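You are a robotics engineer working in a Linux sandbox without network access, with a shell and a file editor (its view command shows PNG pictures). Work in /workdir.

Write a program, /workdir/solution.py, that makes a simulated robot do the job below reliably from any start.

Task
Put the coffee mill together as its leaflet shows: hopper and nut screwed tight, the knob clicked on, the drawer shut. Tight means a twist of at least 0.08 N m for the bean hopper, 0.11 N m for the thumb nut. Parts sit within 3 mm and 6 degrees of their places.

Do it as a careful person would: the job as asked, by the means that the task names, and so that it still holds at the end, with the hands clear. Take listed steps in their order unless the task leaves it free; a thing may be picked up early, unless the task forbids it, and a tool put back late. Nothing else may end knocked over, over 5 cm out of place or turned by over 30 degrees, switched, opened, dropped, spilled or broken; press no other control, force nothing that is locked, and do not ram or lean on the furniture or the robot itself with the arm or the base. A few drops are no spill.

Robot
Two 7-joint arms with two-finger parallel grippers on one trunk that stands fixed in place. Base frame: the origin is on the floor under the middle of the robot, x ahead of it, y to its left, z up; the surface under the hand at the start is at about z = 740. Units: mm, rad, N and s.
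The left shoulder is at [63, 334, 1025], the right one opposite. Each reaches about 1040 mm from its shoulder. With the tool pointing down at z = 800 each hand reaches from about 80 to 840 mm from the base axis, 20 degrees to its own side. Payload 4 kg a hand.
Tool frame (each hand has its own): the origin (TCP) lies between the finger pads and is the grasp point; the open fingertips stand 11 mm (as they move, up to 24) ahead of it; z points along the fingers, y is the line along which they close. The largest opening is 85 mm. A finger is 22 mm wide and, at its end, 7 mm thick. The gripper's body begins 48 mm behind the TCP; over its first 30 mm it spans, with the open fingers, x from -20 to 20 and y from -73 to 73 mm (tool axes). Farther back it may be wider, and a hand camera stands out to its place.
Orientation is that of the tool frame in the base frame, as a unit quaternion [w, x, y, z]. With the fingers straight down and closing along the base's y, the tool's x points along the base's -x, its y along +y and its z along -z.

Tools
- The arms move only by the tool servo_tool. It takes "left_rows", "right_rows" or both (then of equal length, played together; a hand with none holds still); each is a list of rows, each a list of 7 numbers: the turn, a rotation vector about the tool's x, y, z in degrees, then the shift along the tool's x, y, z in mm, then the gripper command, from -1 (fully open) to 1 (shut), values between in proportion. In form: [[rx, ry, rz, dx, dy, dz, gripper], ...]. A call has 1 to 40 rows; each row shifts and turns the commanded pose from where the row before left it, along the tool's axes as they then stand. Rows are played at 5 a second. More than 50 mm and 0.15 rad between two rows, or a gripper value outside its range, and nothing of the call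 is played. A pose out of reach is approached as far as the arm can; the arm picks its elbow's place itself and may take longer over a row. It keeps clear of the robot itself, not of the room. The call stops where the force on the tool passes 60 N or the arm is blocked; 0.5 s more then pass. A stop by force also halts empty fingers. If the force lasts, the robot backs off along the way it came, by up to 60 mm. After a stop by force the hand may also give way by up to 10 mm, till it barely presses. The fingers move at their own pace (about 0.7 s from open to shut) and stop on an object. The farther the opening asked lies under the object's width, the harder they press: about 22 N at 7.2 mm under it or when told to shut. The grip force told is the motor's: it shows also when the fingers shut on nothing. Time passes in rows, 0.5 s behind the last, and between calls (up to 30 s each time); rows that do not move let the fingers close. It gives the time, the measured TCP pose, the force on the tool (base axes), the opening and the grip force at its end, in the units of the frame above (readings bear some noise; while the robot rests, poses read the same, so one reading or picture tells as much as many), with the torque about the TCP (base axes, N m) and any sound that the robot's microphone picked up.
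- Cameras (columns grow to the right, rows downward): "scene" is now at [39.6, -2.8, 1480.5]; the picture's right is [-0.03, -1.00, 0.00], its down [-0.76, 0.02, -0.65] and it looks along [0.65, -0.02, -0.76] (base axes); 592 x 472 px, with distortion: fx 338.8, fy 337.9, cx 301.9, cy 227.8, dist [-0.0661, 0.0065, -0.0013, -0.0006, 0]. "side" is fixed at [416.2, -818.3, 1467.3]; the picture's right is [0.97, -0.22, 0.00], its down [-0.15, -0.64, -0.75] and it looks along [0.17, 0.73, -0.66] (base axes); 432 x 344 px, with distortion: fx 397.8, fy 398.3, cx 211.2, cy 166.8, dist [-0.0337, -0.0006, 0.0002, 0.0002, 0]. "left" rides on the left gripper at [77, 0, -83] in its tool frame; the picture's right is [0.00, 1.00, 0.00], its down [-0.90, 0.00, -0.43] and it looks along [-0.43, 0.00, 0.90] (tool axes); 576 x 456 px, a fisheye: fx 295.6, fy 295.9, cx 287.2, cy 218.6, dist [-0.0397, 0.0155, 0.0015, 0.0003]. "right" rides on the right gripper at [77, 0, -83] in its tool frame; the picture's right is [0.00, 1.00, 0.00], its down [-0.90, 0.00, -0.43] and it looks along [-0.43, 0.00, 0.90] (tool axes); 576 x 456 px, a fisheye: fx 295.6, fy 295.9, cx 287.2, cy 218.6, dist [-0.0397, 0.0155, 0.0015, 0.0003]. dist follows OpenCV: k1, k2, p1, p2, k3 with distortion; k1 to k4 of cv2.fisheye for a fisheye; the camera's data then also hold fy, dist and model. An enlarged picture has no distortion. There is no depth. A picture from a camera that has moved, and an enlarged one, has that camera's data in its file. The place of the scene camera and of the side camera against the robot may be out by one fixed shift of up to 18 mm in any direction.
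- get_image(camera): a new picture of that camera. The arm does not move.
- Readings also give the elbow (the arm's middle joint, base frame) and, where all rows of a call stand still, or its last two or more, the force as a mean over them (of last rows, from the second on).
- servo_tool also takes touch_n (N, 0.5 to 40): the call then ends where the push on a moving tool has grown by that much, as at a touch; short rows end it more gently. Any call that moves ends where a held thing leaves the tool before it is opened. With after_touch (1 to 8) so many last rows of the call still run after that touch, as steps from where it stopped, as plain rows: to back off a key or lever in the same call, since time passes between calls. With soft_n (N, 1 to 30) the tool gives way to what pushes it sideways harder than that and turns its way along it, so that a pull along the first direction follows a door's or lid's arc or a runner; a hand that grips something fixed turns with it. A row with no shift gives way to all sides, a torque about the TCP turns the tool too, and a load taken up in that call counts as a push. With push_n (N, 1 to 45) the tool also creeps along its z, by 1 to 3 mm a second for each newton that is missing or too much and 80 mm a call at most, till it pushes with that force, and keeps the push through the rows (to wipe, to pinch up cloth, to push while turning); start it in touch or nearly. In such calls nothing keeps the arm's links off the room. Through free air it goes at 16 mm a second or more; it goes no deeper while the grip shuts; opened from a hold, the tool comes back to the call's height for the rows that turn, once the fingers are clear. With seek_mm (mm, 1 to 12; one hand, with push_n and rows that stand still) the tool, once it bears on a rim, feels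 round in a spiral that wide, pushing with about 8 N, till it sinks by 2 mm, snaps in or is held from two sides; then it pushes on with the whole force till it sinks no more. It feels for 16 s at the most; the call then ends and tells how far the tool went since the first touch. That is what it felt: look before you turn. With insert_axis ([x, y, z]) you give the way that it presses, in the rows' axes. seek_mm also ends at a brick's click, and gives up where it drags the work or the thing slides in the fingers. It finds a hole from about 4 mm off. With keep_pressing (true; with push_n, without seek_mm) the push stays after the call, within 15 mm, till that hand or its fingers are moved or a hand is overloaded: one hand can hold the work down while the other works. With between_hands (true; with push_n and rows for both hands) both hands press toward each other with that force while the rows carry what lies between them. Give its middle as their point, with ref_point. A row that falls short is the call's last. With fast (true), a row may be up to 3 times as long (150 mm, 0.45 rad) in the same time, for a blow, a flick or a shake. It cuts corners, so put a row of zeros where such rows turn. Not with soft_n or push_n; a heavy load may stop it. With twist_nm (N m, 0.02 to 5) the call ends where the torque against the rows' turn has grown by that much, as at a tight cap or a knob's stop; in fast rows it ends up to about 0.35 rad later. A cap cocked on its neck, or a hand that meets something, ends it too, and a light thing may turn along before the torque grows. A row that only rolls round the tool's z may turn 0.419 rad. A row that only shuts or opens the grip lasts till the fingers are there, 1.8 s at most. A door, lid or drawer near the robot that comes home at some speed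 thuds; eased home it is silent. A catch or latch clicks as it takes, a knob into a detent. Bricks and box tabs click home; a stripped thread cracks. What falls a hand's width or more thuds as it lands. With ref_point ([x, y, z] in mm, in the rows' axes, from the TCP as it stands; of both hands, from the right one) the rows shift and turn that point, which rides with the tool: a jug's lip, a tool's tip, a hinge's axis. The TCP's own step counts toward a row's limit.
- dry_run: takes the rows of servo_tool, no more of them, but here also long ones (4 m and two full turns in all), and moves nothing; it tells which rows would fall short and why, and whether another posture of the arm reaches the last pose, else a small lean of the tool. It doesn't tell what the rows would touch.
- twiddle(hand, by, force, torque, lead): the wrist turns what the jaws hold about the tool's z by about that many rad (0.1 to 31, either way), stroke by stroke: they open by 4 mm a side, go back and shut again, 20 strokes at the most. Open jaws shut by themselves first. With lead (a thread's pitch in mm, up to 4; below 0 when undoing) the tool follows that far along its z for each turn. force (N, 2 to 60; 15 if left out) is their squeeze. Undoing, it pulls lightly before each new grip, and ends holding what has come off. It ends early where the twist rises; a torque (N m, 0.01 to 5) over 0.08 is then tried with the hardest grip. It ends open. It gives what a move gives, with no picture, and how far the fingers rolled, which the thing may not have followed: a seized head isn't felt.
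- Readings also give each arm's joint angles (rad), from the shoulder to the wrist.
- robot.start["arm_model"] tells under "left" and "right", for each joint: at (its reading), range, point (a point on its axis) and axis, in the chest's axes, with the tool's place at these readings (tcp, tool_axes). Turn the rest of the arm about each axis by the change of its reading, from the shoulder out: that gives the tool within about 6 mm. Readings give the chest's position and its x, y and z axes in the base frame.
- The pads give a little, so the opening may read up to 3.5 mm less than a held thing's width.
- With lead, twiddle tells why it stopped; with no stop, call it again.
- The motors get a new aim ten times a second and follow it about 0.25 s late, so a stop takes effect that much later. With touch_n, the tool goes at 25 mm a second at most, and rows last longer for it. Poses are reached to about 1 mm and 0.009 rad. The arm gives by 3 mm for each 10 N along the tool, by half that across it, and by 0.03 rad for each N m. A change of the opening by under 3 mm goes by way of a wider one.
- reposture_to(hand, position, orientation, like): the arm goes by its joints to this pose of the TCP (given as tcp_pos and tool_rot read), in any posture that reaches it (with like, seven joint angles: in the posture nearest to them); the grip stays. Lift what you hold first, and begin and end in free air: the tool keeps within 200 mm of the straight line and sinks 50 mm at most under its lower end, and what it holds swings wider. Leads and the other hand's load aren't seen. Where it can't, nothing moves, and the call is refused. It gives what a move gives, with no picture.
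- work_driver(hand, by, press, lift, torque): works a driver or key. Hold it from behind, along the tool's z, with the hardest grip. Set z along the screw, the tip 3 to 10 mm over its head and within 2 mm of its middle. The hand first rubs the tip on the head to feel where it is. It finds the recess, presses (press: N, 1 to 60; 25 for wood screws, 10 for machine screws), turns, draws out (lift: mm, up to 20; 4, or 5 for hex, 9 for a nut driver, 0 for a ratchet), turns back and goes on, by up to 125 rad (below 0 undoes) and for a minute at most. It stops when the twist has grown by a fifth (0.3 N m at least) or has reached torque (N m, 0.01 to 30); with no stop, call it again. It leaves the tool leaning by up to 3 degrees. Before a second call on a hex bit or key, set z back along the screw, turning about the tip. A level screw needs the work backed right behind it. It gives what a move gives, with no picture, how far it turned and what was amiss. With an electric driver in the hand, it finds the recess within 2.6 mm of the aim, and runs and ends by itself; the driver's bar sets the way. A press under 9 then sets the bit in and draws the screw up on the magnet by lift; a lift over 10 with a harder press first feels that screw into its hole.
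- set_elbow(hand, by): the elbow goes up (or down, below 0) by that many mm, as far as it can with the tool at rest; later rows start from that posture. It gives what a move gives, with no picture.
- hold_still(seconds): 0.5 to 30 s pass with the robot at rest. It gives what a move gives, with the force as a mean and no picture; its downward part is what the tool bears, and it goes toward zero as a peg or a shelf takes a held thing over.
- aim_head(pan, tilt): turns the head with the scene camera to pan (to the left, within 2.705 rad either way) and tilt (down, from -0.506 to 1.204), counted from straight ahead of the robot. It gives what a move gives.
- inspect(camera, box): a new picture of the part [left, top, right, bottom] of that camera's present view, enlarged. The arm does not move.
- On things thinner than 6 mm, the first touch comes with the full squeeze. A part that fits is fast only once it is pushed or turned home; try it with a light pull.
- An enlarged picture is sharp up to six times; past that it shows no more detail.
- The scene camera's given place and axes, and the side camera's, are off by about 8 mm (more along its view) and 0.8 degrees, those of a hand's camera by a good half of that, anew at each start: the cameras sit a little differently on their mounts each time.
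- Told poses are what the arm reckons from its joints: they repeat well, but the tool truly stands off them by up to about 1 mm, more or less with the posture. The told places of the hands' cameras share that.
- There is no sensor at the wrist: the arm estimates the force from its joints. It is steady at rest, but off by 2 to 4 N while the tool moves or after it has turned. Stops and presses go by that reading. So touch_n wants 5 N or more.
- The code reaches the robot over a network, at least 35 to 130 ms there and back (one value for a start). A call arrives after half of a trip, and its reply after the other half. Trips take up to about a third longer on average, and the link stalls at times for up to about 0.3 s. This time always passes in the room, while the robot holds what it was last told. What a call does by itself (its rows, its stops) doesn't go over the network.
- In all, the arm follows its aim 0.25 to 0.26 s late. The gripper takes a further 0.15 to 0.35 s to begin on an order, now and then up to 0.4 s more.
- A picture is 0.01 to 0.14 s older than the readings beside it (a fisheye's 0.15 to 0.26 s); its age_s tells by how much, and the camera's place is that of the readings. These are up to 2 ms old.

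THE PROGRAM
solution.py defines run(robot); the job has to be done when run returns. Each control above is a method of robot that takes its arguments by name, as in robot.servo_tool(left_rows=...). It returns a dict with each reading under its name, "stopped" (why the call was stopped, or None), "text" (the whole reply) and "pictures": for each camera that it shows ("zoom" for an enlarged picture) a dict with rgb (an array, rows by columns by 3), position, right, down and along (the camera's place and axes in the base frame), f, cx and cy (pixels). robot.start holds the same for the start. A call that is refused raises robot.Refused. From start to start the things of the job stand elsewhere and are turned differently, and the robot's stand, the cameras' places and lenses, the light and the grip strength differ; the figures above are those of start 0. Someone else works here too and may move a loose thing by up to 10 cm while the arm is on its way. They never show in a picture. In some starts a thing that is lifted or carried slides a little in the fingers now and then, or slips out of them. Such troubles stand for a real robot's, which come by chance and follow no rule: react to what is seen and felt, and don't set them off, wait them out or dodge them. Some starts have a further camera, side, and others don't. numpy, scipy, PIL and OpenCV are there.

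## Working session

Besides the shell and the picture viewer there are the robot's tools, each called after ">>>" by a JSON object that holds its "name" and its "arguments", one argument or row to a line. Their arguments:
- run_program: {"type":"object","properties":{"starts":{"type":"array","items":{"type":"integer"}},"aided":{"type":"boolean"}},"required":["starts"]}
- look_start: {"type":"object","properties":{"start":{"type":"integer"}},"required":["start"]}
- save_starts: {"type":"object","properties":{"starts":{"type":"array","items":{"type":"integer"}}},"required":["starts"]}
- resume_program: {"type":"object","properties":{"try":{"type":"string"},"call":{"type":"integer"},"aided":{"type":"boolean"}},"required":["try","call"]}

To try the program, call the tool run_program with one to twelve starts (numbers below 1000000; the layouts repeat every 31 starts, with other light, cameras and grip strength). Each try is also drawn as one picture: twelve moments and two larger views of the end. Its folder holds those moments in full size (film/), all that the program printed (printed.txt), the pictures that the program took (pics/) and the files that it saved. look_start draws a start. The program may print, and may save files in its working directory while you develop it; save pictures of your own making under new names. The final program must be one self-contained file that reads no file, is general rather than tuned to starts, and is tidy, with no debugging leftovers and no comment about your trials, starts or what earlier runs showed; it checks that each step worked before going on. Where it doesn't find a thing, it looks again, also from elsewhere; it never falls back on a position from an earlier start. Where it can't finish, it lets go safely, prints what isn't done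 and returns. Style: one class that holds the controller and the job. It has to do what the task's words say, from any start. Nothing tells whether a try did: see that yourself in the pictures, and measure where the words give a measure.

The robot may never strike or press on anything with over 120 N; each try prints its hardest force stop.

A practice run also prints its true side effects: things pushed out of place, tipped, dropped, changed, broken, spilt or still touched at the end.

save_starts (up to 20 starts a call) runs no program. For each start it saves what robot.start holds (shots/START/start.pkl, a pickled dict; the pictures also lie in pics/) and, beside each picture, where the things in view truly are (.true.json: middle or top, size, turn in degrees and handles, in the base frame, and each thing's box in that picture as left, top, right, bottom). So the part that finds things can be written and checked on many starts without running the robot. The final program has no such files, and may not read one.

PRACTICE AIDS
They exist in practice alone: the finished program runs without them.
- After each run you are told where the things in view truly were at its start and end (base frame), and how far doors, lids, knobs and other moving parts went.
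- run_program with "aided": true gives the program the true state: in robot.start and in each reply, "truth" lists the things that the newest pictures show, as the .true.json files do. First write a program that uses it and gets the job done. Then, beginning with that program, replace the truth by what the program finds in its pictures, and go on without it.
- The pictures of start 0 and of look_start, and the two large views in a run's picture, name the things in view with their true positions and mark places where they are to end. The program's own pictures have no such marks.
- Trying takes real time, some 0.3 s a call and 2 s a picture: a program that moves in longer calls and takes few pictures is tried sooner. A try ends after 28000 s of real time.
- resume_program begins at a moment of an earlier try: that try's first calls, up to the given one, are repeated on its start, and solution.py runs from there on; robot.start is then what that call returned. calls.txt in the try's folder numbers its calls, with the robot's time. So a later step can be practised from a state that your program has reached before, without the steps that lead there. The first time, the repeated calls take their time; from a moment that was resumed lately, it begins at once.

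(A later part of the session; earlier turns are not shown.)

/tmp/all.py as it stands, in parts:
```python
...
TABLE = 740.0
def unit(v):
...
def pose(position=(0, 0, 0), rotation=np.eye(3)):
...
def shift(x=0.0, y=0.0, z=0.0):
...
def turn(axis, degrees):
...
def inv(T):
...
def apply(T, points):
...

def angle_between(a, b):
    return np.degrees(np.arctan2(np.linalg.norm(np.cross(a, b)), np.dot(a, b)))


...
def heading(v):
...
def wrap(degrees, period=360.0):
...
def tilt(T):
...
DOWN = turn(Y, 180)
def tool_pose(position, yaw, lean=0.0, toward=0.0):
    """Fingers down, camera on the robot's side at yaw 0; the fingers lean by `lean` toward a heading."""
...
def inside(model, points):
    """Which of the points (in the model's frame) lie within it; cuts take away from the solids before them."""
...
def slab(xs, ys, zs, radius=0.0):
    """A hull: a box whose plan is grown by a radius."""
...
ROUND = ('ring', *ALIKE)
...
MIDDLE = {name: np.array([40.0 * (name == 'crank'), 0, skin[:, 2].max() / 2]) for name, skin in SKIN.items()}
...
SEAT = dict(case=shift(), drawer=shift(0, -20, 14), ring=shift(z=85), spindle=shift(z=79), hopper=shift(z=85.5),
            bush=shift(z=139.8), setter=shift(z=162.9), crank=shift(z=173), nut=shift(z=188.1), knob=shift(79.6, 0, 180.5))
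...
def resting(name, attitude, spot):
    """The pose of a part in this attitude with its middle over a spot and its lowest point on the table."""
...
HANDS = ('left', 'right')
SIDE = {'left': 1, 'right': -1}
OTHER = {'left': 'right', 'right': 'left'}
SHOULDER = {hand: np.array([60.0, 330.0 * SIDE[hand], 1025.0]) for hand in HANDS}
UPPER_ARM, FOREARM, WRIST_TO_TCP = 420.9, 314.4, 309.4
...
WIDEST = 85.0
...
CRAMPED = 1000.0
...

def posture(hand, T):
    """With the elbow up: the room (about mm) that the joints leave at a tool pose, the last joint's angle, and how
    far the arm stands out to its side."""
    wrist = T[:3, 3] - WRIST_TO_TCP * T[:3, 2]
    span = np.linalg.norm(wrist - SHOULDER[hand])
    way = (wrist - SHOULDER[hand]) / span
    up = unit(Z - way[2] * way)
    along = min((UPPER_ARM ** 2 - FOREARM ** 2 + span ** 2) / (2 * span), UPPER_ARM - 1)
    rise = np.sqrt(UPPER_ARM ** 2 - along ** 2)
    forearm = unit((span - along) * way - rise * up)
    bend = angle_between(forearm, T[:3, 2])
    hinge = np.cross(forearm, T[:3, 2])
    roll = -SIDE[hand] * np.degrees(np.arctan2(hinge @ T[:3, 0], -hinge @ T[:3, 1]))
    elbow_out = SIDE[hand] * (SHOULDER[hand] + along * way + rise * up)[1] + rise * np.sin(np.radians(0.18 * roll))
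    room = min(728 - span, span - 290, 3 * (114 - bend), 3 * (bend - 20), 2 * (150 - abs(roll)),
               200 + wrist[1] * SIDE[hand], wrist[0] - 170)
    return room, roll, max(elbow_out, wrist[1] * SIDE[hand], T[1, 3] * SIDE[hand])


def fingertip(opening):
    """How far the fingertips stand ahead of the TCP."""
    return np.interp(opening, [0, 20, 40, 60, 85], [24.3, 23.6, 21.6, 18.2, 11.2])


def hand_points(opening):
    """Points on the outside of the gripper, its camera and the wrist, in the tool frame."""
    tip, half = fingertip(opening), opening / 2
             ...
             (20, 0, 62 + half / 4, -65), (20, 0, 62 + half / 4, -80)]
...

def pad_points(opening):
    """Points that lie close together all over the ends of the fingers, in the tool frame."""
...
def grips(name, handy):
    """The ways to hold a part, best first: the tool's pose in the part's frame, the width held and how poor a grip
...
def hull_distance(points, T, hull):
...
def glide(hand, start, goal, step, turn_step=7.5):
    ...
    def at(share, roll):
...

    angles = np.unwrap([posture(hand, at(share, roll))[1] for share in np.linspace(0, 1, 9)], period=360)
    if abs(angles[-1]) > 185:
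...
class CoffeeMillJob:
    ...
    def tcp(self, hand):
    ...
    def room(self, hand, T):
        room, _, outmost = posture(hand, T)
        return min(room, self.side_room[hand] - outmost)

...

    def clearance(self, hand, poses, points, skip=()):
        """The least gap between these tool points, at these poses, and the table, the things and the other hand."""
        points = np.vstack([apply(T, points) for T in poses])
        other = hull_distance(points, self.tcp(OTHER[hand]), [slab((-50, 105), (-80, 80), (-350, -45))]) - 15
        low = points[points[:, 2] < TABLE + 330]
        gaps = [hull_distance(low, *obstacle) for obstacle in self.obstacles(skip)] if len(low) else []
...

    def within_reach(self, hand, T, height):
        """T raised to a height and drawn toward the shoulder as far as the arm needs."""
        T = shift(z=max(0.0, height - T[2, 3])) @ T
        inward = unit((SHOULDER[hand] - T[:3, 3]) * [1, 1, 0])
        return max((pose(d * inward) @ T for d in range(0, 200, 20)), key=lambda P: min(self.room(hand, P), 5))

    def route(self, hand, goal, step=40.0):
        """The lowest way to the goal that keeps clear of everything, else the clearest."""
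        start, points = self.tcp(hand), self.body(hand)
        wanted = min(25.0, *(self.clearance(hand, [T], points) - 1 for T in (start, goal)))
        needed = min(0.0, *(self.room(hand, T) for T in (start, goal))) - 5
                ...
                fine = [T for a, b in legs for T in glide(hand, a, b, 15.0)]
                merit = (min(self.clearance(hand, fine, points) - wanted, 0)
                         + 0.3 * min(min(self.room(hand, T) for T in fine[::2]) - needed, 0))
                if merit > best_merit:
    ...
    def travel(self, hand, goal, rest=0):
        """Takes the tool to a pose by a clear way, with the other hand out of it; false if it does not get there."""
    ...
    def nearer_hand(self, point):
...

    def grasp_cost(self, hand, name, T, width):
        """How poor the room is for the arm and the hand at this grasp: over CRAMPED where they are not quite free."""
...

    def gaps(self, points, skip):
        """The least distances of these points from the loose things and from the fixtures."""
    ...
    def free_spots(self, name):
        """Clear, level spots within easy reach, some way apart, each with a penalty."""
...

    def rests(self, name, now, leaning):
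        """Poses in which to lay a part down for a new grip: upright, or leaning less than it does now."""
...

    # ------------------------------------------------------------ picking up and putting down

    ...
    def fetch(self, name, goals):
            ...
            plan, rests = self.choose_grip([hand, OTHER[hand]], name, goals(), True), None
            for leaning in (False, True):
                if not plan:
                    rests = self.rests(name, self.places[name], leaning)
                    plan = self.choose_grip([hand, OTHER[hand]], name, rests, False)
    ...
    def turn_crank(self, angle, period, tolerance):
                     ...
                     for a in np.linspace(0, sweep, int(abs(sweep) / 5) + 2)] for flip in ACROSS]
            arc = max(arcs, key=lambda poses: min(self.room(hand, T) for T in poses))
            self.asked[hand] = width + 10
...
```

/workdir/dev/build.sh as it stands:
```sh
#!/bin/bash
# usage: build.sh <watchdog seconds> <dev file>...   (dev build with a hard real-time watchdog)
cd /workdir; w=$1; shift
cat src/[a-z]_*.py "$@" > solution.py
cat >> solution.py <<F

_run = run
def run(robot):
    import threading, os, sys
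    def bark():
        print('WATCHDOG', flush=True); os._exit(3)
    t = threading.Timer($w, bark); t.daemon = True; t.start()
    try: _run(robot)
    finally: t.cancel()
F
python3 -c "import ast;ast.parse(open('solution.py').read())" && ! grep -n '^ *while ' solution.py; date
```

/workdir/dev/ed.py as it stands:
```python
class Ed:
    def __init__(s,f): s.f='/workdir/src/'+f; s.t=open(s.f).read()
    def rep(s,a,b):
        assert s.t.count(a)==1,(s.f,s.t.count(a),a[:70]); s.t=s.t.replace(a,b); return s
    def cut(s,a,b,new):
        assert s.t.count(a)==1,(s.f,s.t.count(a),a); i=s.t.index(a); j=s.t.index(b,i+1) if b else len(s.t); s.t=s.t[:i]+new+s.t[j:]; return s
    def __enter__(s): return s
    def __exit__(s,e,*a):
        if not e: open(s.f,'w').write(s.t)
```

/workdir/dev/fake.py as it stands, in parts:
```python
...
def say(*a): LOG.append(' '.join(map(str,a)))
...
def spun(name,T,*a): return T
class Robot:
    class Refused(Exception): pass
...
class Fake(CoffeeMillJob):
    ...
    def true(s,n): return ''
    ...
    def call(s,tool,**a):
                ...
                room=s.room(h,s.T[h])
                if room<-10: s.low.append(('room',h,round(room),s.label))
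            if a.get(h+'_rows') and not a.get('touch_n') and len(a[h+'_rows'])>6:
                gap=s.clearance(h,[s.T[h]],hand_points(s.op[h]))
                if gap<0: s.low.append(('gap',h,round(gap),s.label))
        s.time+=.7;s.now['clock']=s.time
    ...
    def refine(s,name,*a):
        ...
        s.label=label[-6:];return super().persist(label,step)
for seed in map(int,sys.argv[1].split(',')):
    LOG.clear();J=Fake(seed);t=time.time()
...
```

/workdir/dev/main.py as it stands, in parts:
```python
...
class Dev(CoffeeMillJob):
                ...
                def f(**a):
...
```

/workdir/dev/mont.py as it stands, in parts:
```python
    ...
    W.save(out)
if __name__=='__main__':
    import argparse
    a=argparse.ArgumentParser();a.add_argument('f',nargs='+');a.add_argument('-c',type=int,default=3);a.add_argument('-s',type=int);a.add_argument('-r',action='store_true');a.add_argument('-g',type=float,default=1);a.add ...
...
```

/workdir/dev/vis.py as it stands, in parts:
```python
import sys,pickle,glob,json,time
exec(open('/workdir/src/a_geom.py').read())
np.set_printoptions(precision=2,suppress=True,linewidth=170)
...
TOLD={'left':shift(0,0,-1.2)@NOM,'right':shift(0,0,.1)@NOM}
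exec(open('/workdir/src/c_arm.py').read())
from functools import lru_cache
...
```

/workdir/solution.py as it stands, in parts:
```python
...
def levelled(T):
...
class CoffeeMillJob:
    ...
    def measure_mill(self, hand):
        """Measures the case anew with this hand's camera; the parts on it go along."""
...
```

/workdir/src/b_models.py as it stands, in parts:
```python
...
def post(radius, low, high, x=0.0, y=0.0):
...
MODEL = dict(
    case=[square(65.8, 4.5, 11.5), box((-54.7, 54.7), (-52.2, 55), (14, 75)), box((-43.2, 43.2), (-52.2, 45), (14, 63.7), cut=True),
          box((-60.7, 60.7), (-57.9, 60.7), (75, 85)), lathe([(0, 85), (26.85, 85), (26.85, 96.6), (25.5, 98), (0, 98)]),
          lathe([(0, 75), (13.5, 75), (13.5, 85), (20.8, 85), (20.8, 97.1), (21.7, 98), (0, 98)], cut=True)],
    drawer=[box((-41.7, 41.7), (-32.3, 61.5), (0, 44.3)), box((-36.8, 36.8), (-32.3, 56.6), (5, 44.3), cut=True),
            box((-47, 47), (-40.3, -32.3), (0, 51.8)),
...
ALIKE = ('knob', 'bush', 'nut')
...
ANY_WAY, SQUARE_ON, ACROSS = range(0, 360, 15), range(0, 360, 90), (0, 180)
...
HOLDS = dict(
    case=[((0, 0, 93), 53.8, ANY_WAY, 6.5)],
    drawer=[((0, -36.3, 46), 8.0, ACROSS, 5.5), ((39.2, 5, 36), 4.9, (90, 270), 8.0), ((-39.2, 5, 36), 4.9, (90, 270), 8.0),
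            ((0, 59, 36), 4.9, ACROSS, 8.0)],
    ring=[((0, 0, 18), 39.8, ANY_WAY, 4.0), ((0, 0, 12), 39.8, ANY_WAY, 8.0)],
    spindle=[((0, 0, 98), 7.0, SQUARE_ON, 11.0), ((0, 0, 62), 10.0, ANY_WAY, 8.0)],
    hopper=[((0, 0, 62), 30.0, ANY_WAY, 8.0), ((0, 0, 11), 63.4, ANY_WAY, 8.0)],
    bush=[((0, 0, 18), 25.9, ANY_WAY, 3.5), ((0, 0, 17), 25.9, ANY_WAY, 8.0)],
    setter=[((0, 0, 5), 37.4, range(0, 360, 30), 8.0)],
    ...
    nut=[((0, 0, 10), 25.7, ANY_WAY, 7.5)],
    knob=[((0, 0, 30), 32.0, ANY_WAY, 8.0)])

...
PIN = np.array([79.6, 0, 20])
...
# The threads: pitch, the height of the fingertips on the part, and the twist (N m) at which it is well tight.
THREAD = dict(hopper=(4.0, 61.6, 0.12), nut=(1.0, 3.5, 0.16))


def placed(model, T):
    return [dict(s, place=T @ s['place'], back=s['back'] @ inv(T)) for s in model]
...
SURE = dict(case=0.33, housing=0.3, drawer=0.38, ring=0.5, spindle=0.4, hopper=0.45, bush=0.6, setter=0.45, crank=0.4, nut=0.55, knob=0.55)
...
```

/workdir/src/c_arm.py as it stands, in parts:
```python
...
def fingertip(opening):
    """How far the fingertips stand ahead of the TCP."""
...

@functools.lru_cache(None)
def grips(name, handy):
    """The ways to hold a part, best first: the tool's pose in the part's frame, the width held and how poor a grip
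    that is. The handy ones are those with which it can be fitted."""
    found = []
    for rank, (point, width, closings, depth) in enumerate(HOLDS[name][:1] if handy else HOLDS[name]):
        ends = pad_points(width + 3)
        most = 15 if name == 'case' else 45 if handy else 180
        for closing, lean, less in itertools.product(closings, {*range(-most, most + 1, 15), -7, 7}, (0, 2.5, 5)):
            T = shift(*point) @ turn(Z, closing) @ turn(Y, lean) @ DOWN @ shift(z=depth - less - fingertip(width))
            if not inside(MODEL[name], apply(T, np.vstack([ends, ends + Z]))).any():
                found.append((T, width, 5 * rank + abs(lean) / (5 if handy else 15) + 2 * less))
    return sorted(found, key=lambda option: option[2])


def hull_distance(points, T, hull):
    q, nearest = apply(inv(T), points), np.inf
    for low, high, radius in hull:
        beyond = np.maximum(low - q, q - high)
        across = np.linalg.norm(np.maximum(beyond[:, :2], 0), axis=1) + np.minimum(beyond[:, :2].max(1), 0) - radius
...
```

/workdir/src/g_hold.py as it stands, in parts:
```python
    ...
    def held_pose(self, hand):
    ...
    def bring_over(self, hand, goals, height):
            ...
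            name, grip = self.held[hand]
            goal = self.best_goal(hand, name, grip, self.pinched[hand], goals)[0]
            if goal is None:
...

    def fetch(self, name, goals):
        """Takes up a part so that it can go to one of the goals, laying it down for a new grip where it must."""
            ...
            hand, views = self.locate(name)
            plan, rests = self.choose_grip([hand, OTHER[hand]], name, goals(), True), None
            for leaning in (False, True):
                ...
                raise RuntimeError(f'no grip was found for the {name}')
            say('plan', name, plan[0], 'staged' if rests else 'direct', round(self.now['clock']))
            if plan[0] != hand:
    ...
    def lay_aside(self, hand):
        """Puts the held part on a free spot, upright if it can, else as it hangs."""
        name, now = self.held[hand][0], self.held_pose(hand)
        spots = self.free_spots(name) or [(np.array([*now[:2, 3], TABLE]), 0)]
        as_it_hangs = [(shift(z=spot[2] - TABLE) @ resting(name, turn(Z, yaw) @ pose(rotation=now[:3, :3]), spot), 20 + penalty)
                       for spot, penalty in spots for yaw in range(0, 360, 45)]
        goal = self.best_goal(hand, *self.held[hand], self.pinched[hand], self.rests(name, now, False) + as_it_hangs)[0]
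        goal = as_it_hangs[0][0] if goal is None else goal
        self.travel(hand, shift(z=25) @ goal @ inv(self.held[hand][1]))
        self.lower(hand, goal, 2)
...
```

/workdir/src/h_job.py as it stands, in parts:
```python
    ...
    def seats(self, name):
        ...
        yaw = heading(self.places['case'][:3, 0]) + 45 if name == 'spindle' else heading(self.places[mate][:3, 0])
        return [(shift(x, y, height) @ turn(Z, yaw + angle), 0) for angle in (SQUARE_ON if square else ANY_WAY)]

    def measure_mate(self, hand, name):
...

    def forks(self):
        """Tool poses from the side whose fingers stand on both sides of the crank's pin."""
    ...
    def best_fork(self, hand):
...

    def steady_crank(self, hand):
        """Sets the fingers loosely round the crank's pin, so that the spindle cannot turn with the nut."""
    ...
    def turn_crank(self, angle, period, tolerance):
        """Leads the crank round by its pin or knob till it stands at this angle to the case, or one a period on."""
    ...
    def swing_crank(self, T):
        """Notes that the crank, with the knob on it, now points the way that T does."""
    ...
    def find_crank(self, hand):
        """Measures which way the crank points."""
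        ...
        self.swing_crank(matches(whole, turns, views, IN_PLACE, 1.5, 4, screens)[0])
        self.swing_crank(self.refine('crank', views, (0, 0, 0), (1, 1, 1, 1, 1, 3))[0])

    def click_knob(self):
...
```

```bash
cd /workdir && export OMP_NUM_THREADS=1 OPENBLAS_NUM_THREADS=1; python3 - <<'EOF'
exec(open('dev/ed.py').read())
with Ed('a_geom.py') as e:
    e.rep('''def angle_between(a, b):
    return np.degrees(np.arctan2(np.linalg.norm(np.cross(a, b)), np.dot(a, b)))
''','''def dot(a, b):
    return (a * b).sum(-1)


def angle_between(a, b):
    return np.degrees(np.arccos(np.clip(dot(unit(a), unit(b)), -1, 1)))
''')
with Ed('c_arm.py') as e:
    e.cut("def posture(","def fingertip",'''def posture(hand, T):
    """For a tool pose, or an array of them, with the elbow up: the room (about mm) that the joints leave, the last
    joint's angle, and how far the arm stands out to its side."""
    side, shoulder, along_tool = SIDE[hand], SHOULDER[hand], T[..., :3, 2]
    wrist = T[..., :3, 3] - WRIST_TO_TCP * along_tool
    span, way = np.linalg.norm(wrist - shoulder, axis=-1), unit(wrist - shoulder)
    along = np.minimum((UPPER_ARM ** 2 - FOREARM ** 2 + span ** 2) / (2 * span), UPPER_ARM - 1)
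    rise = np.sqrt(UPPER_ARM ** 2 - along ** 2)
    elbow = shoulder + along[..., None] * way + rise[..., None] * unit(Z - way[..., 2:] * way)
    bend, hinge = angle_between(wrist - elbow, along_tool), np.cross(wrist - elbow, along_tool)
    roll = -side * np.degrees(np.arctan2(dot(hinge, T[..., :3, 0]), -dot(hinge, T[..., :3, 1])))
    room = np.min([728 - span, span - 290, 3 * (114 - bend), 3 * (bend - 20), 2 * (150 - abs(roll)),
                   200 + side * wrist[..., 1], wrist[..., 0] - 170], axis=0)
    elbow_out = side * elbow[..., 1] + rise * np.sin(np.radians(0.18 * roll))
    return room, roll, np.max([elbow_out, side * wrist[..., 1], side * T[..., 1, 3]], axis=0)


''')
    e.rep("def hand_points(opening):","@functools.lru_cache(64)\ndef hand_points(opening):")
    e.rep("def pad_points(opening):","@functools.lru_cache(64)\ndef pad_points(opening):")
    e.rep("    angles = np.unwrap([posture(hand, at(share, roll))[1] for share in np.linspace(0, 1, 9)], period=360)",
          "    angles = np.unwrap(posture(hand, np.array([at(share, roll) for share in np.linspace(0, 1, 9)]))[1], period=360)")
with Ed('e_ctl.py') as e:
    e.rep("        return min(room, self.side_room[hand] - outmost)","        return np.minimum(room, self.side_room[hand] - outmost)")
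    e.rep('''    def clearance(self, hand, poses, points, skip=()):
        """The least gap between these tool points, at these poses, and the table, the things and the other hand."""
        points = np.vstack([apply(T, points) for T in poses])
        other = hull_distance(points, self.tcp(OTHER[hand]), [slab((-50, 105), (-80, 80), (-350, -45))]) - 15
''','''    def clearance(self, hand, poses, points, skip=(), at_once=False):
        """The least gap between these tool points, at these poses, and the table, the things and the other hand.
        That counts as having made way, unless the move is made at once."""
        points = np.vstack([apply(T, points) for T in poses])
        other = (self.tcp if at_once else self.home)(OTHER[hand])
        other = hull_distance(points, other, [slab((-50, 105), (-80, 80), (-350, -45))]) - 15
''')
    e.rep("wanted = min(25.0, *(self.clearance(hand, [T], points) - 1 for T in (start, goal)))","wanted = min(25.0, self.clearance(hand, [start, goal], points, at_once=True) - 1)")
    e.rep('''                merit = (min(self.clearance(hand, fine, points) - wanted, 0)
                         + 0.3 * min(min(self.room(hand, T) for T in fine[::2]) - needed, 0))''','''                merit = (min(self.clearance(hand, fine, points, at_once=True) - wanted, 0)
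                         + 0.3 * min(self.room(hand, np.array(fine)).min() - needed, 0))''')
    e.cut("    def within_reach(","    def route(",'''    def within_reach(self, hand, T, height):
        """T raised to a height and moved toward or away from the shoulder as far as the arm needs."""
        inward = unit((SHOULDER[hand] - T[:3, 3]) * [1, 1, 0])
        options = np.array([pose(d * inward + max(0.0, height - T[2, 3]) * Z) @ T for d in sorted(range(-120, 200, 20), key=abs)])
        return options[np.minimum(self.room(hand, options), 5).argmax()]

''')
with Ed('g_hold.py') as e:
    e.cut("    def grasp_cost(","    def gaps(",'''    def arm_cost(self, hand, T, width):
        """How poorly these grasps suit the arm: over CRAMPED at its limits, infinite past them or into the table."""
        room = np.minimum(self.room(hand, T), self.room(hand, T @ shift(z=-45)))
        lowest = (T[..., 2, :3] @ hand_points(min(width + 12, WIDEST)).T).min(-1) + T[..., 2, 3]
        cost = np.maximum(0, 40 - room) / 8 + abs(posture(hand, T)[1]) / 100 + CRAMPED * (room < 0)
        return np.where((room < -8) | (T[..., 2, 2] > 0.5) | (lowest < TABLE - 3), np.inf, cost)

    def hand_cost(self, hand, name, T, width):
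        """How poor the room is for the hand at this grasp: over CRAMPED where it grazes, infinite where it cannot be."""
        opened = min(width + 12, WIDEST)
        points = np.vstack([hand_points(opened), pad_points(opened)[::5], pad_points(width)[::5]])
        gap = self.clearance(hand, [T, T @ shift(z=-20), T @ shift(z=-45)], points, skip=[name])
        return np.inf if gap < -3 else 3 * max(0, 2 - gap) + max(0, 8 - gap) / 4 + CRAMPED * (gap < 0.3)

    def best_goal(self, hand, name, grip, width, goals, limit=np.inf):
        """Of these poses of a part, each with a penalty, the best for a hand that holds it so, and its cost."""
        best, (poses, penalties) = None, map(np.array, zip(*goals))
        costs = penalties + self.arm_cost(hand, poses @ grip, width)
        for i in np.argsort(costs)[:24]:
            cost = costs[i] + self.hand_cost(hand, name, poses[i] @ grip, width) if costs[i] < limit else np.inf
            best, limit = (poses[i], cost) if cost < limit else (best, limit)
        return best, limit

    def choose_grip(self, hands, name, goals, handy):
        """The best hand, grip and width for taking a part to one of these goals, or None."""
        options = []
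        for (grip, width, poorness), hand in itertools.product(grips(name, handy), hands):
            start = self.places[name] @ grip
            if start[2, 2] < -0.2 and abs(start[2, 1]) < (0.6 if name not in ROUND else 0.3):
                cost = poorness + 4 * hands.index(hand) + tilt(start @ DOWN) / 15 + self.arm_cost(hand, start, width)
                options.append((cost, hand, grip, width))
        best, lowest = None, CRAMPED
        for cost, hand, grip, width in sorted(options, key=lambda option: option[0]):
            cost += self.hand_cost(hand, name, self.places[name] @ grip, width) if cost < lowest else 0
            if goals and cost < lowest:
                goal, more = self.best_goal(hand, name, grip, width, goals, lowest - cost)
                best, lowest = (best, lowest) if goal is None else ((hand, grip, width), cost + more)
        return best

''')
    e.cut("    def rests(","    # ------------------------------------------------------------ picking",'''    def rests(self, name, now, lying):
        """Poses in which to lay a part down for a new grip: upright, or on its side where it can be stood up next."""
        leans = [turn(axis, a) for axis in ((X,) if name == 'crank' else (X, Y)) for a in (-90, 90)] if lying else [np.eye(4)]
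        goals = []
        for (spot, penalty), yaw, lean in itertools.product(self.free_spots(name), range(0, 360, 30), leans):
            T = shift(z=spot[2] - TABLE) @ resting(name, turn(Z, heading(now[:3, 0]) + yaw) @ lean, spot)
            if name == 'drawer':
                penalty += abs(wrap(heading(T[:3, 0]) - heading(self.places['case'][:3, 0]))) / 10
            if lying:
                toward = heading(-T[:3, 2])
                righting = tool_pose(apply(T, MIDDLE[name]) + 20 * Z, toward + 180, 60, toward)
                penalty += 3 * min(self.arm_cost(hand, righting, 30) for hand in HANDS)
                penalty += self.hand_cost(self.nearer_hand(spot), name, righting, 30) if penalty < CRAMPED else 0
            goals.append((T, penalty + np.linalg.norm((T - now)[:2, 3]) / 150))
        return [goal for goal in goals if goal[1] < CRAMPED]

''')
    e.rep('''            for leaning in (False, True):
                if not plan:
                    rests = self.rests(name, self.places[name], leaning)''','''            for lying in (False, True):
                if not plan:
                    rests = self.rests(name, self.places[name], lying)''')
with Ed('h_job.py') as e:
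    e.rep("arc = max(arcs, key=lambda poses: min(self.room(hand, T) for T in poses))","arc = max(arcs, key=lambda poses: self.room(hand, np.array(poses)).min())")
s=open('dev/fake.py').read()
s=s.replace("s.low.append(('room',h,round(room),s.label))","s.low.append(('room',h,round(room),s.label+where()))").replace("s.low.append(('gap',h,round(gap),s.label))","s.low.append(('gap',h,round(gap),s.label+where()))")
s=s.replace("class Robot:","def where(): return '/'+'/'.join([f.name for f in traceback.extract_stack() if f.filename=='/tmp/all.py' and f.name not in ('play','move','travel','reach','<lambda>')][-2:])\nclass Robot:")
s=s.replace("gap=s.clearance(h,[s.T[h]],hand_points(s.op[h]))\n                if gap<0:","gap=s.clearance(h,[s.T[h]],hand_points(s.op[h]),at_once=True)\n                if gap<-.6:")
s=s.replace("for seed in map(int,sys.argv[1].split(',')):","if __name__=='__main__':\n  for seed in map(int,sys.argv[1].split(',')):")
open('dev/fake.py','w').write(s)
EOF
timeout 280 python3 dev/fake.py 14,8,10,4,2,13 > /tmp/a 2>&1 & timeout 280 python3 dev/fake.py 7,9,12,15,16,17 > /tmp/b 2>&1; wait; cat /tmp/a /tmp/b | cut -c1-520
```

```text
fit the bush: no grip was found for the bush
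fit the bush: no grip was found for the bush
fit the bush: no grip was found for the bush
fit the bush: no grip was found for the bush
fit the bush: no grip was found for the bush
Not done: fit the bush; fit the setter; fit the crank; fit the nut; fit the knob; set the crank as the leaflet shows it; check that the drawer is shut
14 50s sim 473 case L, drawer L, ring L, spindle L, hopper L, [] {}
fit the nut: the nut cannot be put in place as it is held
fit the nut: the nut cannot be put in place as it is held
fit the knob: the knob cannot be put in place as it is held
The coffee mill is put together.
8 36s sim 1119 case R, drawer R, ring L, spindle L, hopper L, bush R, setter R, crank R, nut R staged, nut R, nut R, knob R, knob L, ['  fork left -7.10000147782204'] {('room', 'right', ' crank/put_on/bring_over'): -37, ('room', 'right', 'he nut/measure/watch'): -48, ('room', 'right', 'e knob/free_hands/lay_aside'): -101, ('room', 'right', 'e knob/lower/carry_to'): -101, ('room', 'right', 'e knob/draw_back/set_opening'): -98, ('room', 'right', 'e knob/release/draw_back'): -114, ('room', 'right', 'e knob/persist/fre
fit the nut: no grip was found for the nut
fit the nut: no grip was found for the nut
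fit the nut: no grip was found for the nut
fit the nut: no grip was found for the nut
fit the nut: no grip was found for the nut
Not done: fit the nut; fit the knob; set the crank as the leaflet shows it; check that the drawer is shut
10 54s sim 632 case L, drawer L, ring L, spindle L, hopper L, bush R, setter R, crank L, [] {}
fit the drawer: the drawer cannot be put in place as it is held
The coffee mill is put together.
4 27s sim 1017 case R, drawer L, drawer L, ring L, spindle L, hopper L, bush L, setter R, crank R, nut R, knob R, ['  fork left 30.0'] {}
The coffee mill is put together.
2 24s sim 906 case L, drawer L, ring L, spindle L, hopper L, bush R, setter R, crank R, nut L, knob R, ['  fork left 27.0'] {('room', 'right', 'e knob/put_on/bring_over'): -43, ('room', 'right', 'e knob/put_on/carry_to'): -42, ('room', 'right', 'e knob/lower/carry_to'): -40, ('room', 'right', 'e knob/draw_back/set_opening'): -20, ('room', 'right', 'e knob/release/draw_back'): -43, ('room', 'right', 'e knob/measure/watch'): -48}
The coffee mill is put together.
13 25s sim 990 case L, drawer L staged, drawer L, ring L, spindle L, hopper L, bush L, setter R, crank R, nut R, knob R, ['  fork right 30.0'] {('room', 'left', 'drawer/set_down/bring_over'): -40, ('room', 'left', 'drawer/set_down/carry_to'): -41, ('room', 'left', 'drawer/lower/carry_to'): -41, ('room', 'left', 'drawer/draw_back/set_opening'): -41, ('room', 'left', 'drawer/release/draw_back'): -41, ('room', 'left', 'drawer/locate/watch'): -38}
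The coffee mill is put together.
7 25s sim 905 case L, drawer L, ring L, spindle L, hopper L, bush R, setter R, crank R, nut R, knob R staged, knob R, ['  fork right 27.0'] {('room', 'right', 'e knob/set_down/bring_over'): -24, ('gap', 'right', 'e knob/set_down/bring_over'): -25, ('room', 'right', 'e knob/set_down/carry_to'): -24, ('room', 'right', 'e knob/lower/carry_to'): -25, ('room', 'right', 'e knob/draw_back/set_opening'): -25, ('room', 'right', 'e knob/release/draw_back'): -53, ('room', 'right', 'e knob/locate/watch'): -32}
fit the crank: the crank cannot be put in place as it is held
The coffee mill is put together.
9 27s sim 916 case R, drawer L, ring L, spindle L, hopper L, bush R, setter R, crank R staged, crank L staged, crank L, nut R, knob R, ['  fork right 30.0'] {('room', 'right', ' crank/free_hands/lay_aside'): -57, ('room', 'right', ' crank/lower/carry_to'): -57, ('room', 'right', ' crank/draw_back/set_opening'): -57, ('room', 'right', ' crank/release/draw_back'): -58, ('room', 'right', ' crank/persist/free_hands'): -37, ('room', 'left', ' crank/set_down/bring_over'): -106, ('room', 'left', ' crank/set_down/carry_to'
The coffee mill is put together.
12 24s sim 946 case R, drawer L, ring L, spindle L, hopper L, bush R, setter R, crank R, nut R, knob R, ['  fork left 30.0'] {}
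The coffee mill is put together.
15 26s sim 1007 case R, drawer R, ring L, spindle L, hopper L, bush R, setter R, crank L staged, crank L, nut R, knob R, ['  fork left -7.10000147782176'] {('room', 'left', ' crank/set_down/bring_over'): -60, ('room', 'left', ' crank/set_down/carry_to'): -65, ('room', 'left', ' crank/lower/carry_to'): -66, ('room', 'left', ' crank/draw_back/set_opening'): -66, ('room', 'left', ' crank/release/draw_back'): -80, ('room', 'left', ' crank/locate/watch'): -63}
The coffee mill is put together.
16 24s sim 996 case L, drawer L, ring L, spindle L, hopper L, bush L, setter R, crank L, nut R, knob R, ['  fork left 30.0'] {}
The coffee mill is put together.
17 27s sim 932 case L, drawer L, ring L, spindle L, hopper L, bush R, setter R, crank R staged, crank R, nut R, knob L, ['  fork left 27.0'] {}
```

```bash
cd /workdir && export OMP_NUM_THREADS=1 OPENBLAS_NUM_THREADS=1; python3 - <<'EOF'
exec(open('dev/ed.py').read())
with Ed('g_hold.py') as e:
    e.rep("goal = self.best_goal(hand, name, grip, self.pinched[hand], goals)[0]","goal = self.best_goal(hand, name, inv(grip), self.pinched[hand], goals)[0]")
    e.rep("        name, now = self.held[hand][0], self.held_pose(hand)\n","        (name, grip), now = self.held[hand], self.held_pose(hand)\n")
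    e.rep("goal = self.best_goal(hand, *self.held[hand], self.pinched[hand],","goal = self.best_goal(hand, name, inv(grip), self.pinched[hand],")
    e.rep("self.travel(hand, shift(z=25) @ goal @ inv(self.held[hand][1]))","self.travel(hand, shift(z=25) @ goal @ inv(grip))")
EOF
cat > /tmp/t.py <<'EOF'
__name__='x';exec(open('/workdir/dev/fake.py').read())
for s,n in ((10,'nut'),(14,'bush')):
    J=Fake(s);print(s,{k:apply(T,MIDDLE[k]).round() for k,T in J.places.items()},[T[:3,3].round() for T,_ in J.fixtures[:2]])
    for k in list(J.places):
        if list(SEAT).index(k)<list(SEAT).index(n) and k!='case': del J.places[k]
    J.places['case']=shift(400,60,740)@turn(Z,-90)
    res={}
    for grip,width,poor in grips(n,False):
        st=J.places[n]@grip
        if st[2,2]<-.2 and abs(st[2,1])<.3:
            c=min(J.arm_cost(h,st,width) for h in HANDS);c+=J.hand_cost('right',n,st,width) if c<1000 else 0
            k=round(tilt(st@DOWN)),'up' if st[2,0]>0 else 'low';res[k]=min(res.get(k,np.inf),round(float(min(c,9999))))
    print(sorted(res.items()));print(len(J.free_spots(n)),len(J.rests(n,J.places[n],True)))
EOF
python3 /tmp/t.py
```

```text
10 {'case': array([664.,  47., 789.]), 'drawer': array([487., 287., 771.]), 'ring': array([524.,  20., 752.]), 'spindle': array([582., 212., 808.]), 'bush': array([ 485., -298.,  760.]), 'setter': array([ 611., -210.,  761.]), 'crank': array([739., 201., 761.]), 'hopper': array([732., 424., 779.]), 'nut': array([ 704., -115.,  757.]), 'knob': array([ 584., -348.,  760.])} [array([ 622., -190.,  740.]), array([662., 284., 740.])]
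[((0, 'low'), 9999), ((7, 'low'), 1005), ((7, 'up'), 9999), ((15, 'low'), 1006), ((15, 'up'), 1006), ((30, 'low'), 1007), ((30, 'up'), 1007), ((45, 'low'), 1012), ((45, 'up'), 1007), ((60, 'low'), 9999), ((60, 'up'), 1006), ((75, 'low'), 9999), ((75, 'up'), 1007)]
10 56
14 {'case': array([534.,  27., 789.]), 'drawer': array([741., 213., 774.]), 'ring': array([568., 312., 760.]), 'spindle': array([628., 187., 808.]), 'bush': array([ 478., -251.,  752.]), 'setter': array([ 658., -233.,  761.]), 'crank': array([ 682., -140.,  761.]), 'hopper': array([723., 410., 779.]), 'nut': array([ 775., -277.,  757.]), 'knob': array([ 601., -260.,  768.])} [array([ 667., -211.,  739.]), array([701., 268., 739.])]
[((0, 'low'), 1), ((0, 'up'), 1), ((15, 'low'), 1), ((15, 'up'), 2), ((30, 'low'), 4), ((30, 'up'), 4), ((45, 'low'), 1012), ((45, 'up'), 1007), ((60, 'low'), 9999), ((60, 'up'), 9999), ((75, 'low'), 9999), ((75, 'up'), 9999)]
10 60
```

```bash
cd /workdir && export OMP_NUM_THREADS=1 OPENBLAS_NUM_THREADS=1; python3 - <<'EOF'
exec(open('dev/ed.py').read())
with Ed('b_models.py') as e:
    e.rep("((0, 0, 17), 25.9, ANY_WAY, 8.0)],","((0, 0, 17), 25.9, ANY_WAY, 8.0), ((0, 0, 5), 15.9, ANY_WAY, 7.0)],")
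    e.rep("knob=[((0, 0, 30), 32.0, ANY_WAY, 8.0)])","knob=[((0, 0, 30), 32.0, ANY_WAY, 8.0), ((0, 0, 9), 24.0, ANY_WAY, 7.0)])")
with Ed('c_arm.py') as e:
    e.cut("@functools.lru_cache(None)\ndef grips","def hull_distance",'''@functools.lru_cache(None)
def grips(name, handy):
    """For each place at which a part can be held: the tool's poses in the part's frame, how poor a grip each is, and
    the width held. The handy ones are those with which the part can be fitted."""
    found = []
    most = 15 if name == 'case' else 45 if handy else 180
    for rank, (point, width, closings, depth) in enumerate(HOLDS[name][:1] if handy else HOLDS[name]):
        leans = {*range(-most, most + 1, 15), -7, 7}
        ways = np.array(list(itertools.product(leans, (0, 2.5, 5), (0,) if name in ('case', 'spindle') else (0, -4, 4))))
        leaning = np.array([turn(Y, lean) @ DOWN @ shift(aside, 0, depth - less - fingertip(width)) for lean, less, aside in ways])
        poses = np.concatenate([shift(*point) @ turn(Z, closing) @ leaning for closing in closings])
        poorness = np.tile(5 * rank + abs(ways) @ [0.2 if handy else 0.07, 2, 0.8], len(closings))
        ends = np.vstack([pad_points(width + 3), pad_points(width + 3) + Z])
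        clear = np.array([not inside(MODEL[name], apply(T, ends)).any() for T in poses])
        found.append((poses[clear], poorness[clear], width))
    return found


''')
with Ed('g_hold.py') as e:
    e.cut("    def choose_grip(","    def gaps(",'''    def choose_grip(self, hands, name, goals, handy):
        """The cost of the best way to take a part to one of these goals, and its hand, grip and width."""
        options = []
        for (poses, poorness, width), hand in itertools.product(grips(name, handy), hands if goals else ()):
            starts = self.places[name] @ poses
            costs = poorness + 4 * hands.index(hand) + angle_between(starts[:, :3, 2], -Z) / 15 + self.arm_cost(hand, starts, width)
            level = abs(starts[:, 2, 1]) < (0.3 if name in ALIKE else 0.6)
            options += [(costs[i], hand, poses[i], width) for i in np.flatnonzero(level & np.isfinite(costs))]
        lowest, best = np.inf, None
        for cost, hand, grip, width in sorted(options, key=lambda option: option[0]):
            if cost < lowest:
                cost += self.best_goal(hand, name, grip, width, goals, lowest - cost, roughly=True)[1]
            if cost < lowest:
                cost += self.hand_cost(hand, name, self.places[name] @ grip, width)
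            lowest, best = (cost, (hand, grip, width)) if cost < lowest else (lowest, best)
        return lowest, best

''')
    e.cut("    def best_goal(","    def gaps(",'''    def best_goal(self, hand, name, grip, width, goals, limit=np.inf):
        """Of these poses of a part, each with a penalty, the best for a hand that holds it so, and its cost."""
        best, (poses, penalties) = None, map(np.array, zip(*goals))
        costs = penalties + self.arm_cost(hand, poses @ grip, width)
        for i in np.argsort(costs)[:8]:
            cost = costs[i] + self.hand_cost(hand, name, poses[i] @ grip, width) if costs[i] < limit else np.inf
            best, limit = (poses[i], cost) if cost < limit else (best, limit)
        return best, limit

    def choose_grip(self, hands, name, goals, handy):
        """The cost of the best way to take a part to one of these goals, and its hand, grip and width."""
        options = []
        for (poses, poorness, width), hand in itertools.product(grips(name, handy), hands if goals else ()):
            starts = self.places[name] @ poses
            costs = poorness + 4 * hands.index(hand) + angle_between(starts[:, :3, 2], -Z) / 15 + self.arm_cost(hand, starts, width)
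            level = abs(starts[:, 2, 1]) < (0.3 if name in ALIKE else 0.6)
            options += [(costs[i], hand, poses[i], width) for i in np.flatnonzero(level & np.isfinite(costs))]
        lowest, best = np.inf, None
        least = min((penalty for _, penalty in goals), default=0)
        for cost, hand, grip, width in sorted(options, key=lambda option: option[0]):
            cost += self.hand_cost(hand, name, self.places[name] @ grip, width) if cost + least < lowest else 0
            if cost + least < lowest:
                goal, more = self.best_goal(hand, name, grip, width, goals, lowest - cost)
                lowest, best = (lowest, best) if goal is None else (cost + more, (hand, grip, width))
        return lowest, best

''')
    e.cut("            plan, rests = self.choose_grip([hand, OTHER[hand]], name, goals(), True), None","            say('plan'",'''            plan, rests = self.plan([hand, OTHER[hand]], name, goals())
''')
    e.rep("    def fetch(",'''    def plan(self, hands, name, goals):
        """The hand, grip and width with which to take a part, and where to lay it down first if it must be."""
        options = [(*self.choose_grip(hands, name, goals, True), [])]
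        for lying in (False, True) if tilt(self.places[name]) > 50 else (False,):
            if options[-1][0] >= CRAMPED:
                rests = self.rests(name, self.places[name], lying)
                cost, plan = self.choose_grip(hands, name, rests, False)
                options.append((cost + 100 * len(options), plan, rests))
        _, plan, rests = min(options, key=lambda option: option[0])
        if plan is None:
            raise RuntimeError(f'no grip was found for the {name}')
        return plan, rests

    def fetch(''')
EOF
timeout 280 python3 dev/fake.py 14,8,10,4,2,13 > /tmp/a 2>&1 & timeout 280 python3 dev/fake.py 7,9,0,15,16,17 > /tmp/b 2>&1; wait; cat /tmp/a /tmp/b | grep -v "put together" | cut -c1-520
```

```text
14 46s sim 947 case L, drawer L, ring L, spindle L, hopper L, bush L staged, bush R, setter R, crank R, nut R, knob R, ['  fork left 27.0'] {}
8 30s sim 984 case R, drawer R, ring L, spindle L, hopper L, bush R, setter R, crank R, nut R staged, nut L, knob R, ['  fork left -7.10000147782204'] {('room', 'right', ' crank/put_on/bring_over'): -37}
10 25s sim 860 case L, drawer L, ring L, spindle L, hopper L, bush R, setter R, crank L, nut R, knob R, ['  fork right 30.0'] {}
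4 22s sim 894 case R, drawer L, ring L, spindle L, hopper L, bush L, setter R, crank R, nut R, knob R, ['  fork left 28.885753803986645'] {}
2 22s sim 905 case L, drawer L, ring L, spindle L, hopper L, bush R, setter R, crank R, nut L, knob R, ['  fork left 27.0'] {}
13 22s sim 997 case L, drawer L staged, drawer R, ring L, spindle L, hopper L, bush L, setter R, crank R, nut R, knob R, ['  fork right 30.0'] {}
7 27s sim 905 case L, drawer L, ring L, spindle L, hopper L, bush R, setter R, crank R, nut R, knob R staged, knob R, ['  fork left 27.0'] {}
9 24s sim 1003 case R, drawer L, ring L, spindle L, hopper L, bush R, setter R, crank R staged, crank L, nut R, knob R, ['  fork left 27.0'] {}
0 23s sim 874 case R, drawer L, ring R, spindle L, hopper L, bush R, setter R, crank R, nut R, knob R, ['  fork right 30.0'] {}
15 22s sim 964 case R, drawer R, ring L, spindle L, hopper L, bush R, setter R, crank L, nut R, knob R, ['  fork left -7.10000147782176'] {}
16 21s sim 994 case L, drawer L, ring L, spindle L, hopper L, bush L, setter R, crank L, nut R, knob R, ['  fork left 30.0'] {}
17 27s sim 990 case L, drawer L, ring L, spindle L, hopper L, bush R, setter R, crank R staged, crank R, nut R, knob L, ['  fork right 30.0'] {}
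```

```bash
cd /workdir && export OMP_NUM_THREADS=1 OPENBLAS_NUM_THREADS=1; python3 - <<'EOF'
exec(open('dev/ed.py').read())
with Ed('h_job.py') as e:
    e.cut("    def forks(","    def steady_crank",'''    def best_fork(self, crank):
        """The merit, hand and tool pose with which to set the fingers round the crank's pin, from the side."""
        pin, options = pose(apply(crank, PIN), levelled(crank)[:3, :3]), []
        for aside, lean in itertools.product(range(-45, 46, 15), (60, 70, 80)):
            T = pin @ turn(Z, aside) @ turn(Y, lean) @ DOWN @ turn(Z, 180) @ shift(z=8 - fingertip(14))
            gap = hull_distance(apply(T, hand_points(14)), self.places['case'], NUT_HAND)
            for hand in HANDS:
                room = self.room(hand, np.array([T, T @ shift(z=-45)])).min()
                options.append((min(room, 2 * gap - 20, 30) - abs(aside) / 5, hand, T))
        return max(options, key=lambda option: option[0])

    def hold_crank(self):
        """Sees to it that one hand can steady the crank; gives the other, which is to turn the nut."""
        if self.best_fork(self.places['crank'])[0] < 8:
            angle = max(ANY_WAY, key=lambda a: self.best_fork(self.places['case'] @ turn(Z, a) @ SEAT['crank'])[0])
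            self.turn_crank(angle, 360, 8)
        helper = self.best_fork(self.places['crank'])[1]
        self.asked[helper] = WIDEST
        self.measure_mill(helper)
        self.find_crank(helper)
        merit, helper, self.fork = self.best_fork(self.places['crank'])
        say('  fork', helper, merit)
        return OTHER[helper]

''')
    e.rep('''        return [(shift(x, y, height) @ turn(Z, yaw + angle), 0) for angle in (SQUARE_ON if square else ANY_WAY)]
''','''        poses = [shift(x, y, height) @ turn(Z, yaw + angle) for angle in (SQUARE_ON if square else ANY_WAY)]
        return [(T, max(0, 20 - self.best_fork(T)[0]) / 3 if name == 'crank' else 0) for T in poses]
''')
    e.rep('''        self.swing_crank(self.refine('crank', views, (0, 0, 0), (1, 1, 1, 1, 1, 3))[0])
''','''        T, share = self.refine('crank', views, (0, 0, 0), (1, 1, 1, 2, 2, 3))
        say('  crank', round(share, 2), (inv(self.places['case']) @ T)[:3, 3], round(heading(T[:3, 0]), 1), round(tilt(T), 1), self.true('crank'))
        if share < 0.6 * SURE['crank']:
            raise RuntimeError('the crank was not seen on the mill')
        self.swing_crank(T)
''')
with Ed('b_models.py') as e:
    e.rep("def placed(","""# The room over the case that the hand sweeps as it turns the nut.
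NUT_HAND = [post(30, 185, 235), post(75, 235, 275), post(110, 275, 500)]


def placed(""")
    e.rep("nut=(1.0, 3.5, 0.16))\n\n\n#","nut=(1.0, 3.5, 0.16))\n\n#")
EOF
timeout 280 python3 dev/fake.py 8,5 > /tmp/a 2>&1 & timeout 280 python3 dev/fake.py 15,1 > /tmp/b 2>&1; wait; cat /tmp/a /tmp/b | grep -v "put together" | cut -c1-520
cat > dev/final.sh <<'EOF'
#!/bin/bash
# builds the final solution.py: no dev lines
cd /workdir
cat src/[a-z]_*.py | grep -vE '^ *(say\(|self\.snap\()' > solution.py
python3 -c "import ast;ast.parse(open('solution.py').read())" && ! grep -nE '^ *while |say\(|self\.true\(' solution.py; wc -l solution.py; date
EOF
chmod +x dev/final.sh; dev/build.sh 3000 dev/main.py
```

```text
8 28s sim 899 case R, drawer R, ring L, spindle L, hopper L, bush R, setter R, crank R, nut R staged, nut L, knob R, ['  fork right 30.0'] {('room', 'right', ' crank/put_on/bring_over'): -30}
5 20s sim 867 case R, drawer R, ring L, spindle L, hopper L, bush R, setter R, crank R, nut R, knob R, ['  fork left 27.0'] {}
15 21s sim 874 case R, drawer R, ring L, spindle L, hopper L, bush R, setter R, crank L, nut R, knob R, ['  fork right 28.88575380398592'] {}
1 19s sim 816 case R, drawer L, ring L, spindle L, hopper L, bush R, setter R, crank R, nut R, knob R, ['  fork left 30.0'] {}
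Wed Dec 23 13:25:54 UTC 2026
```

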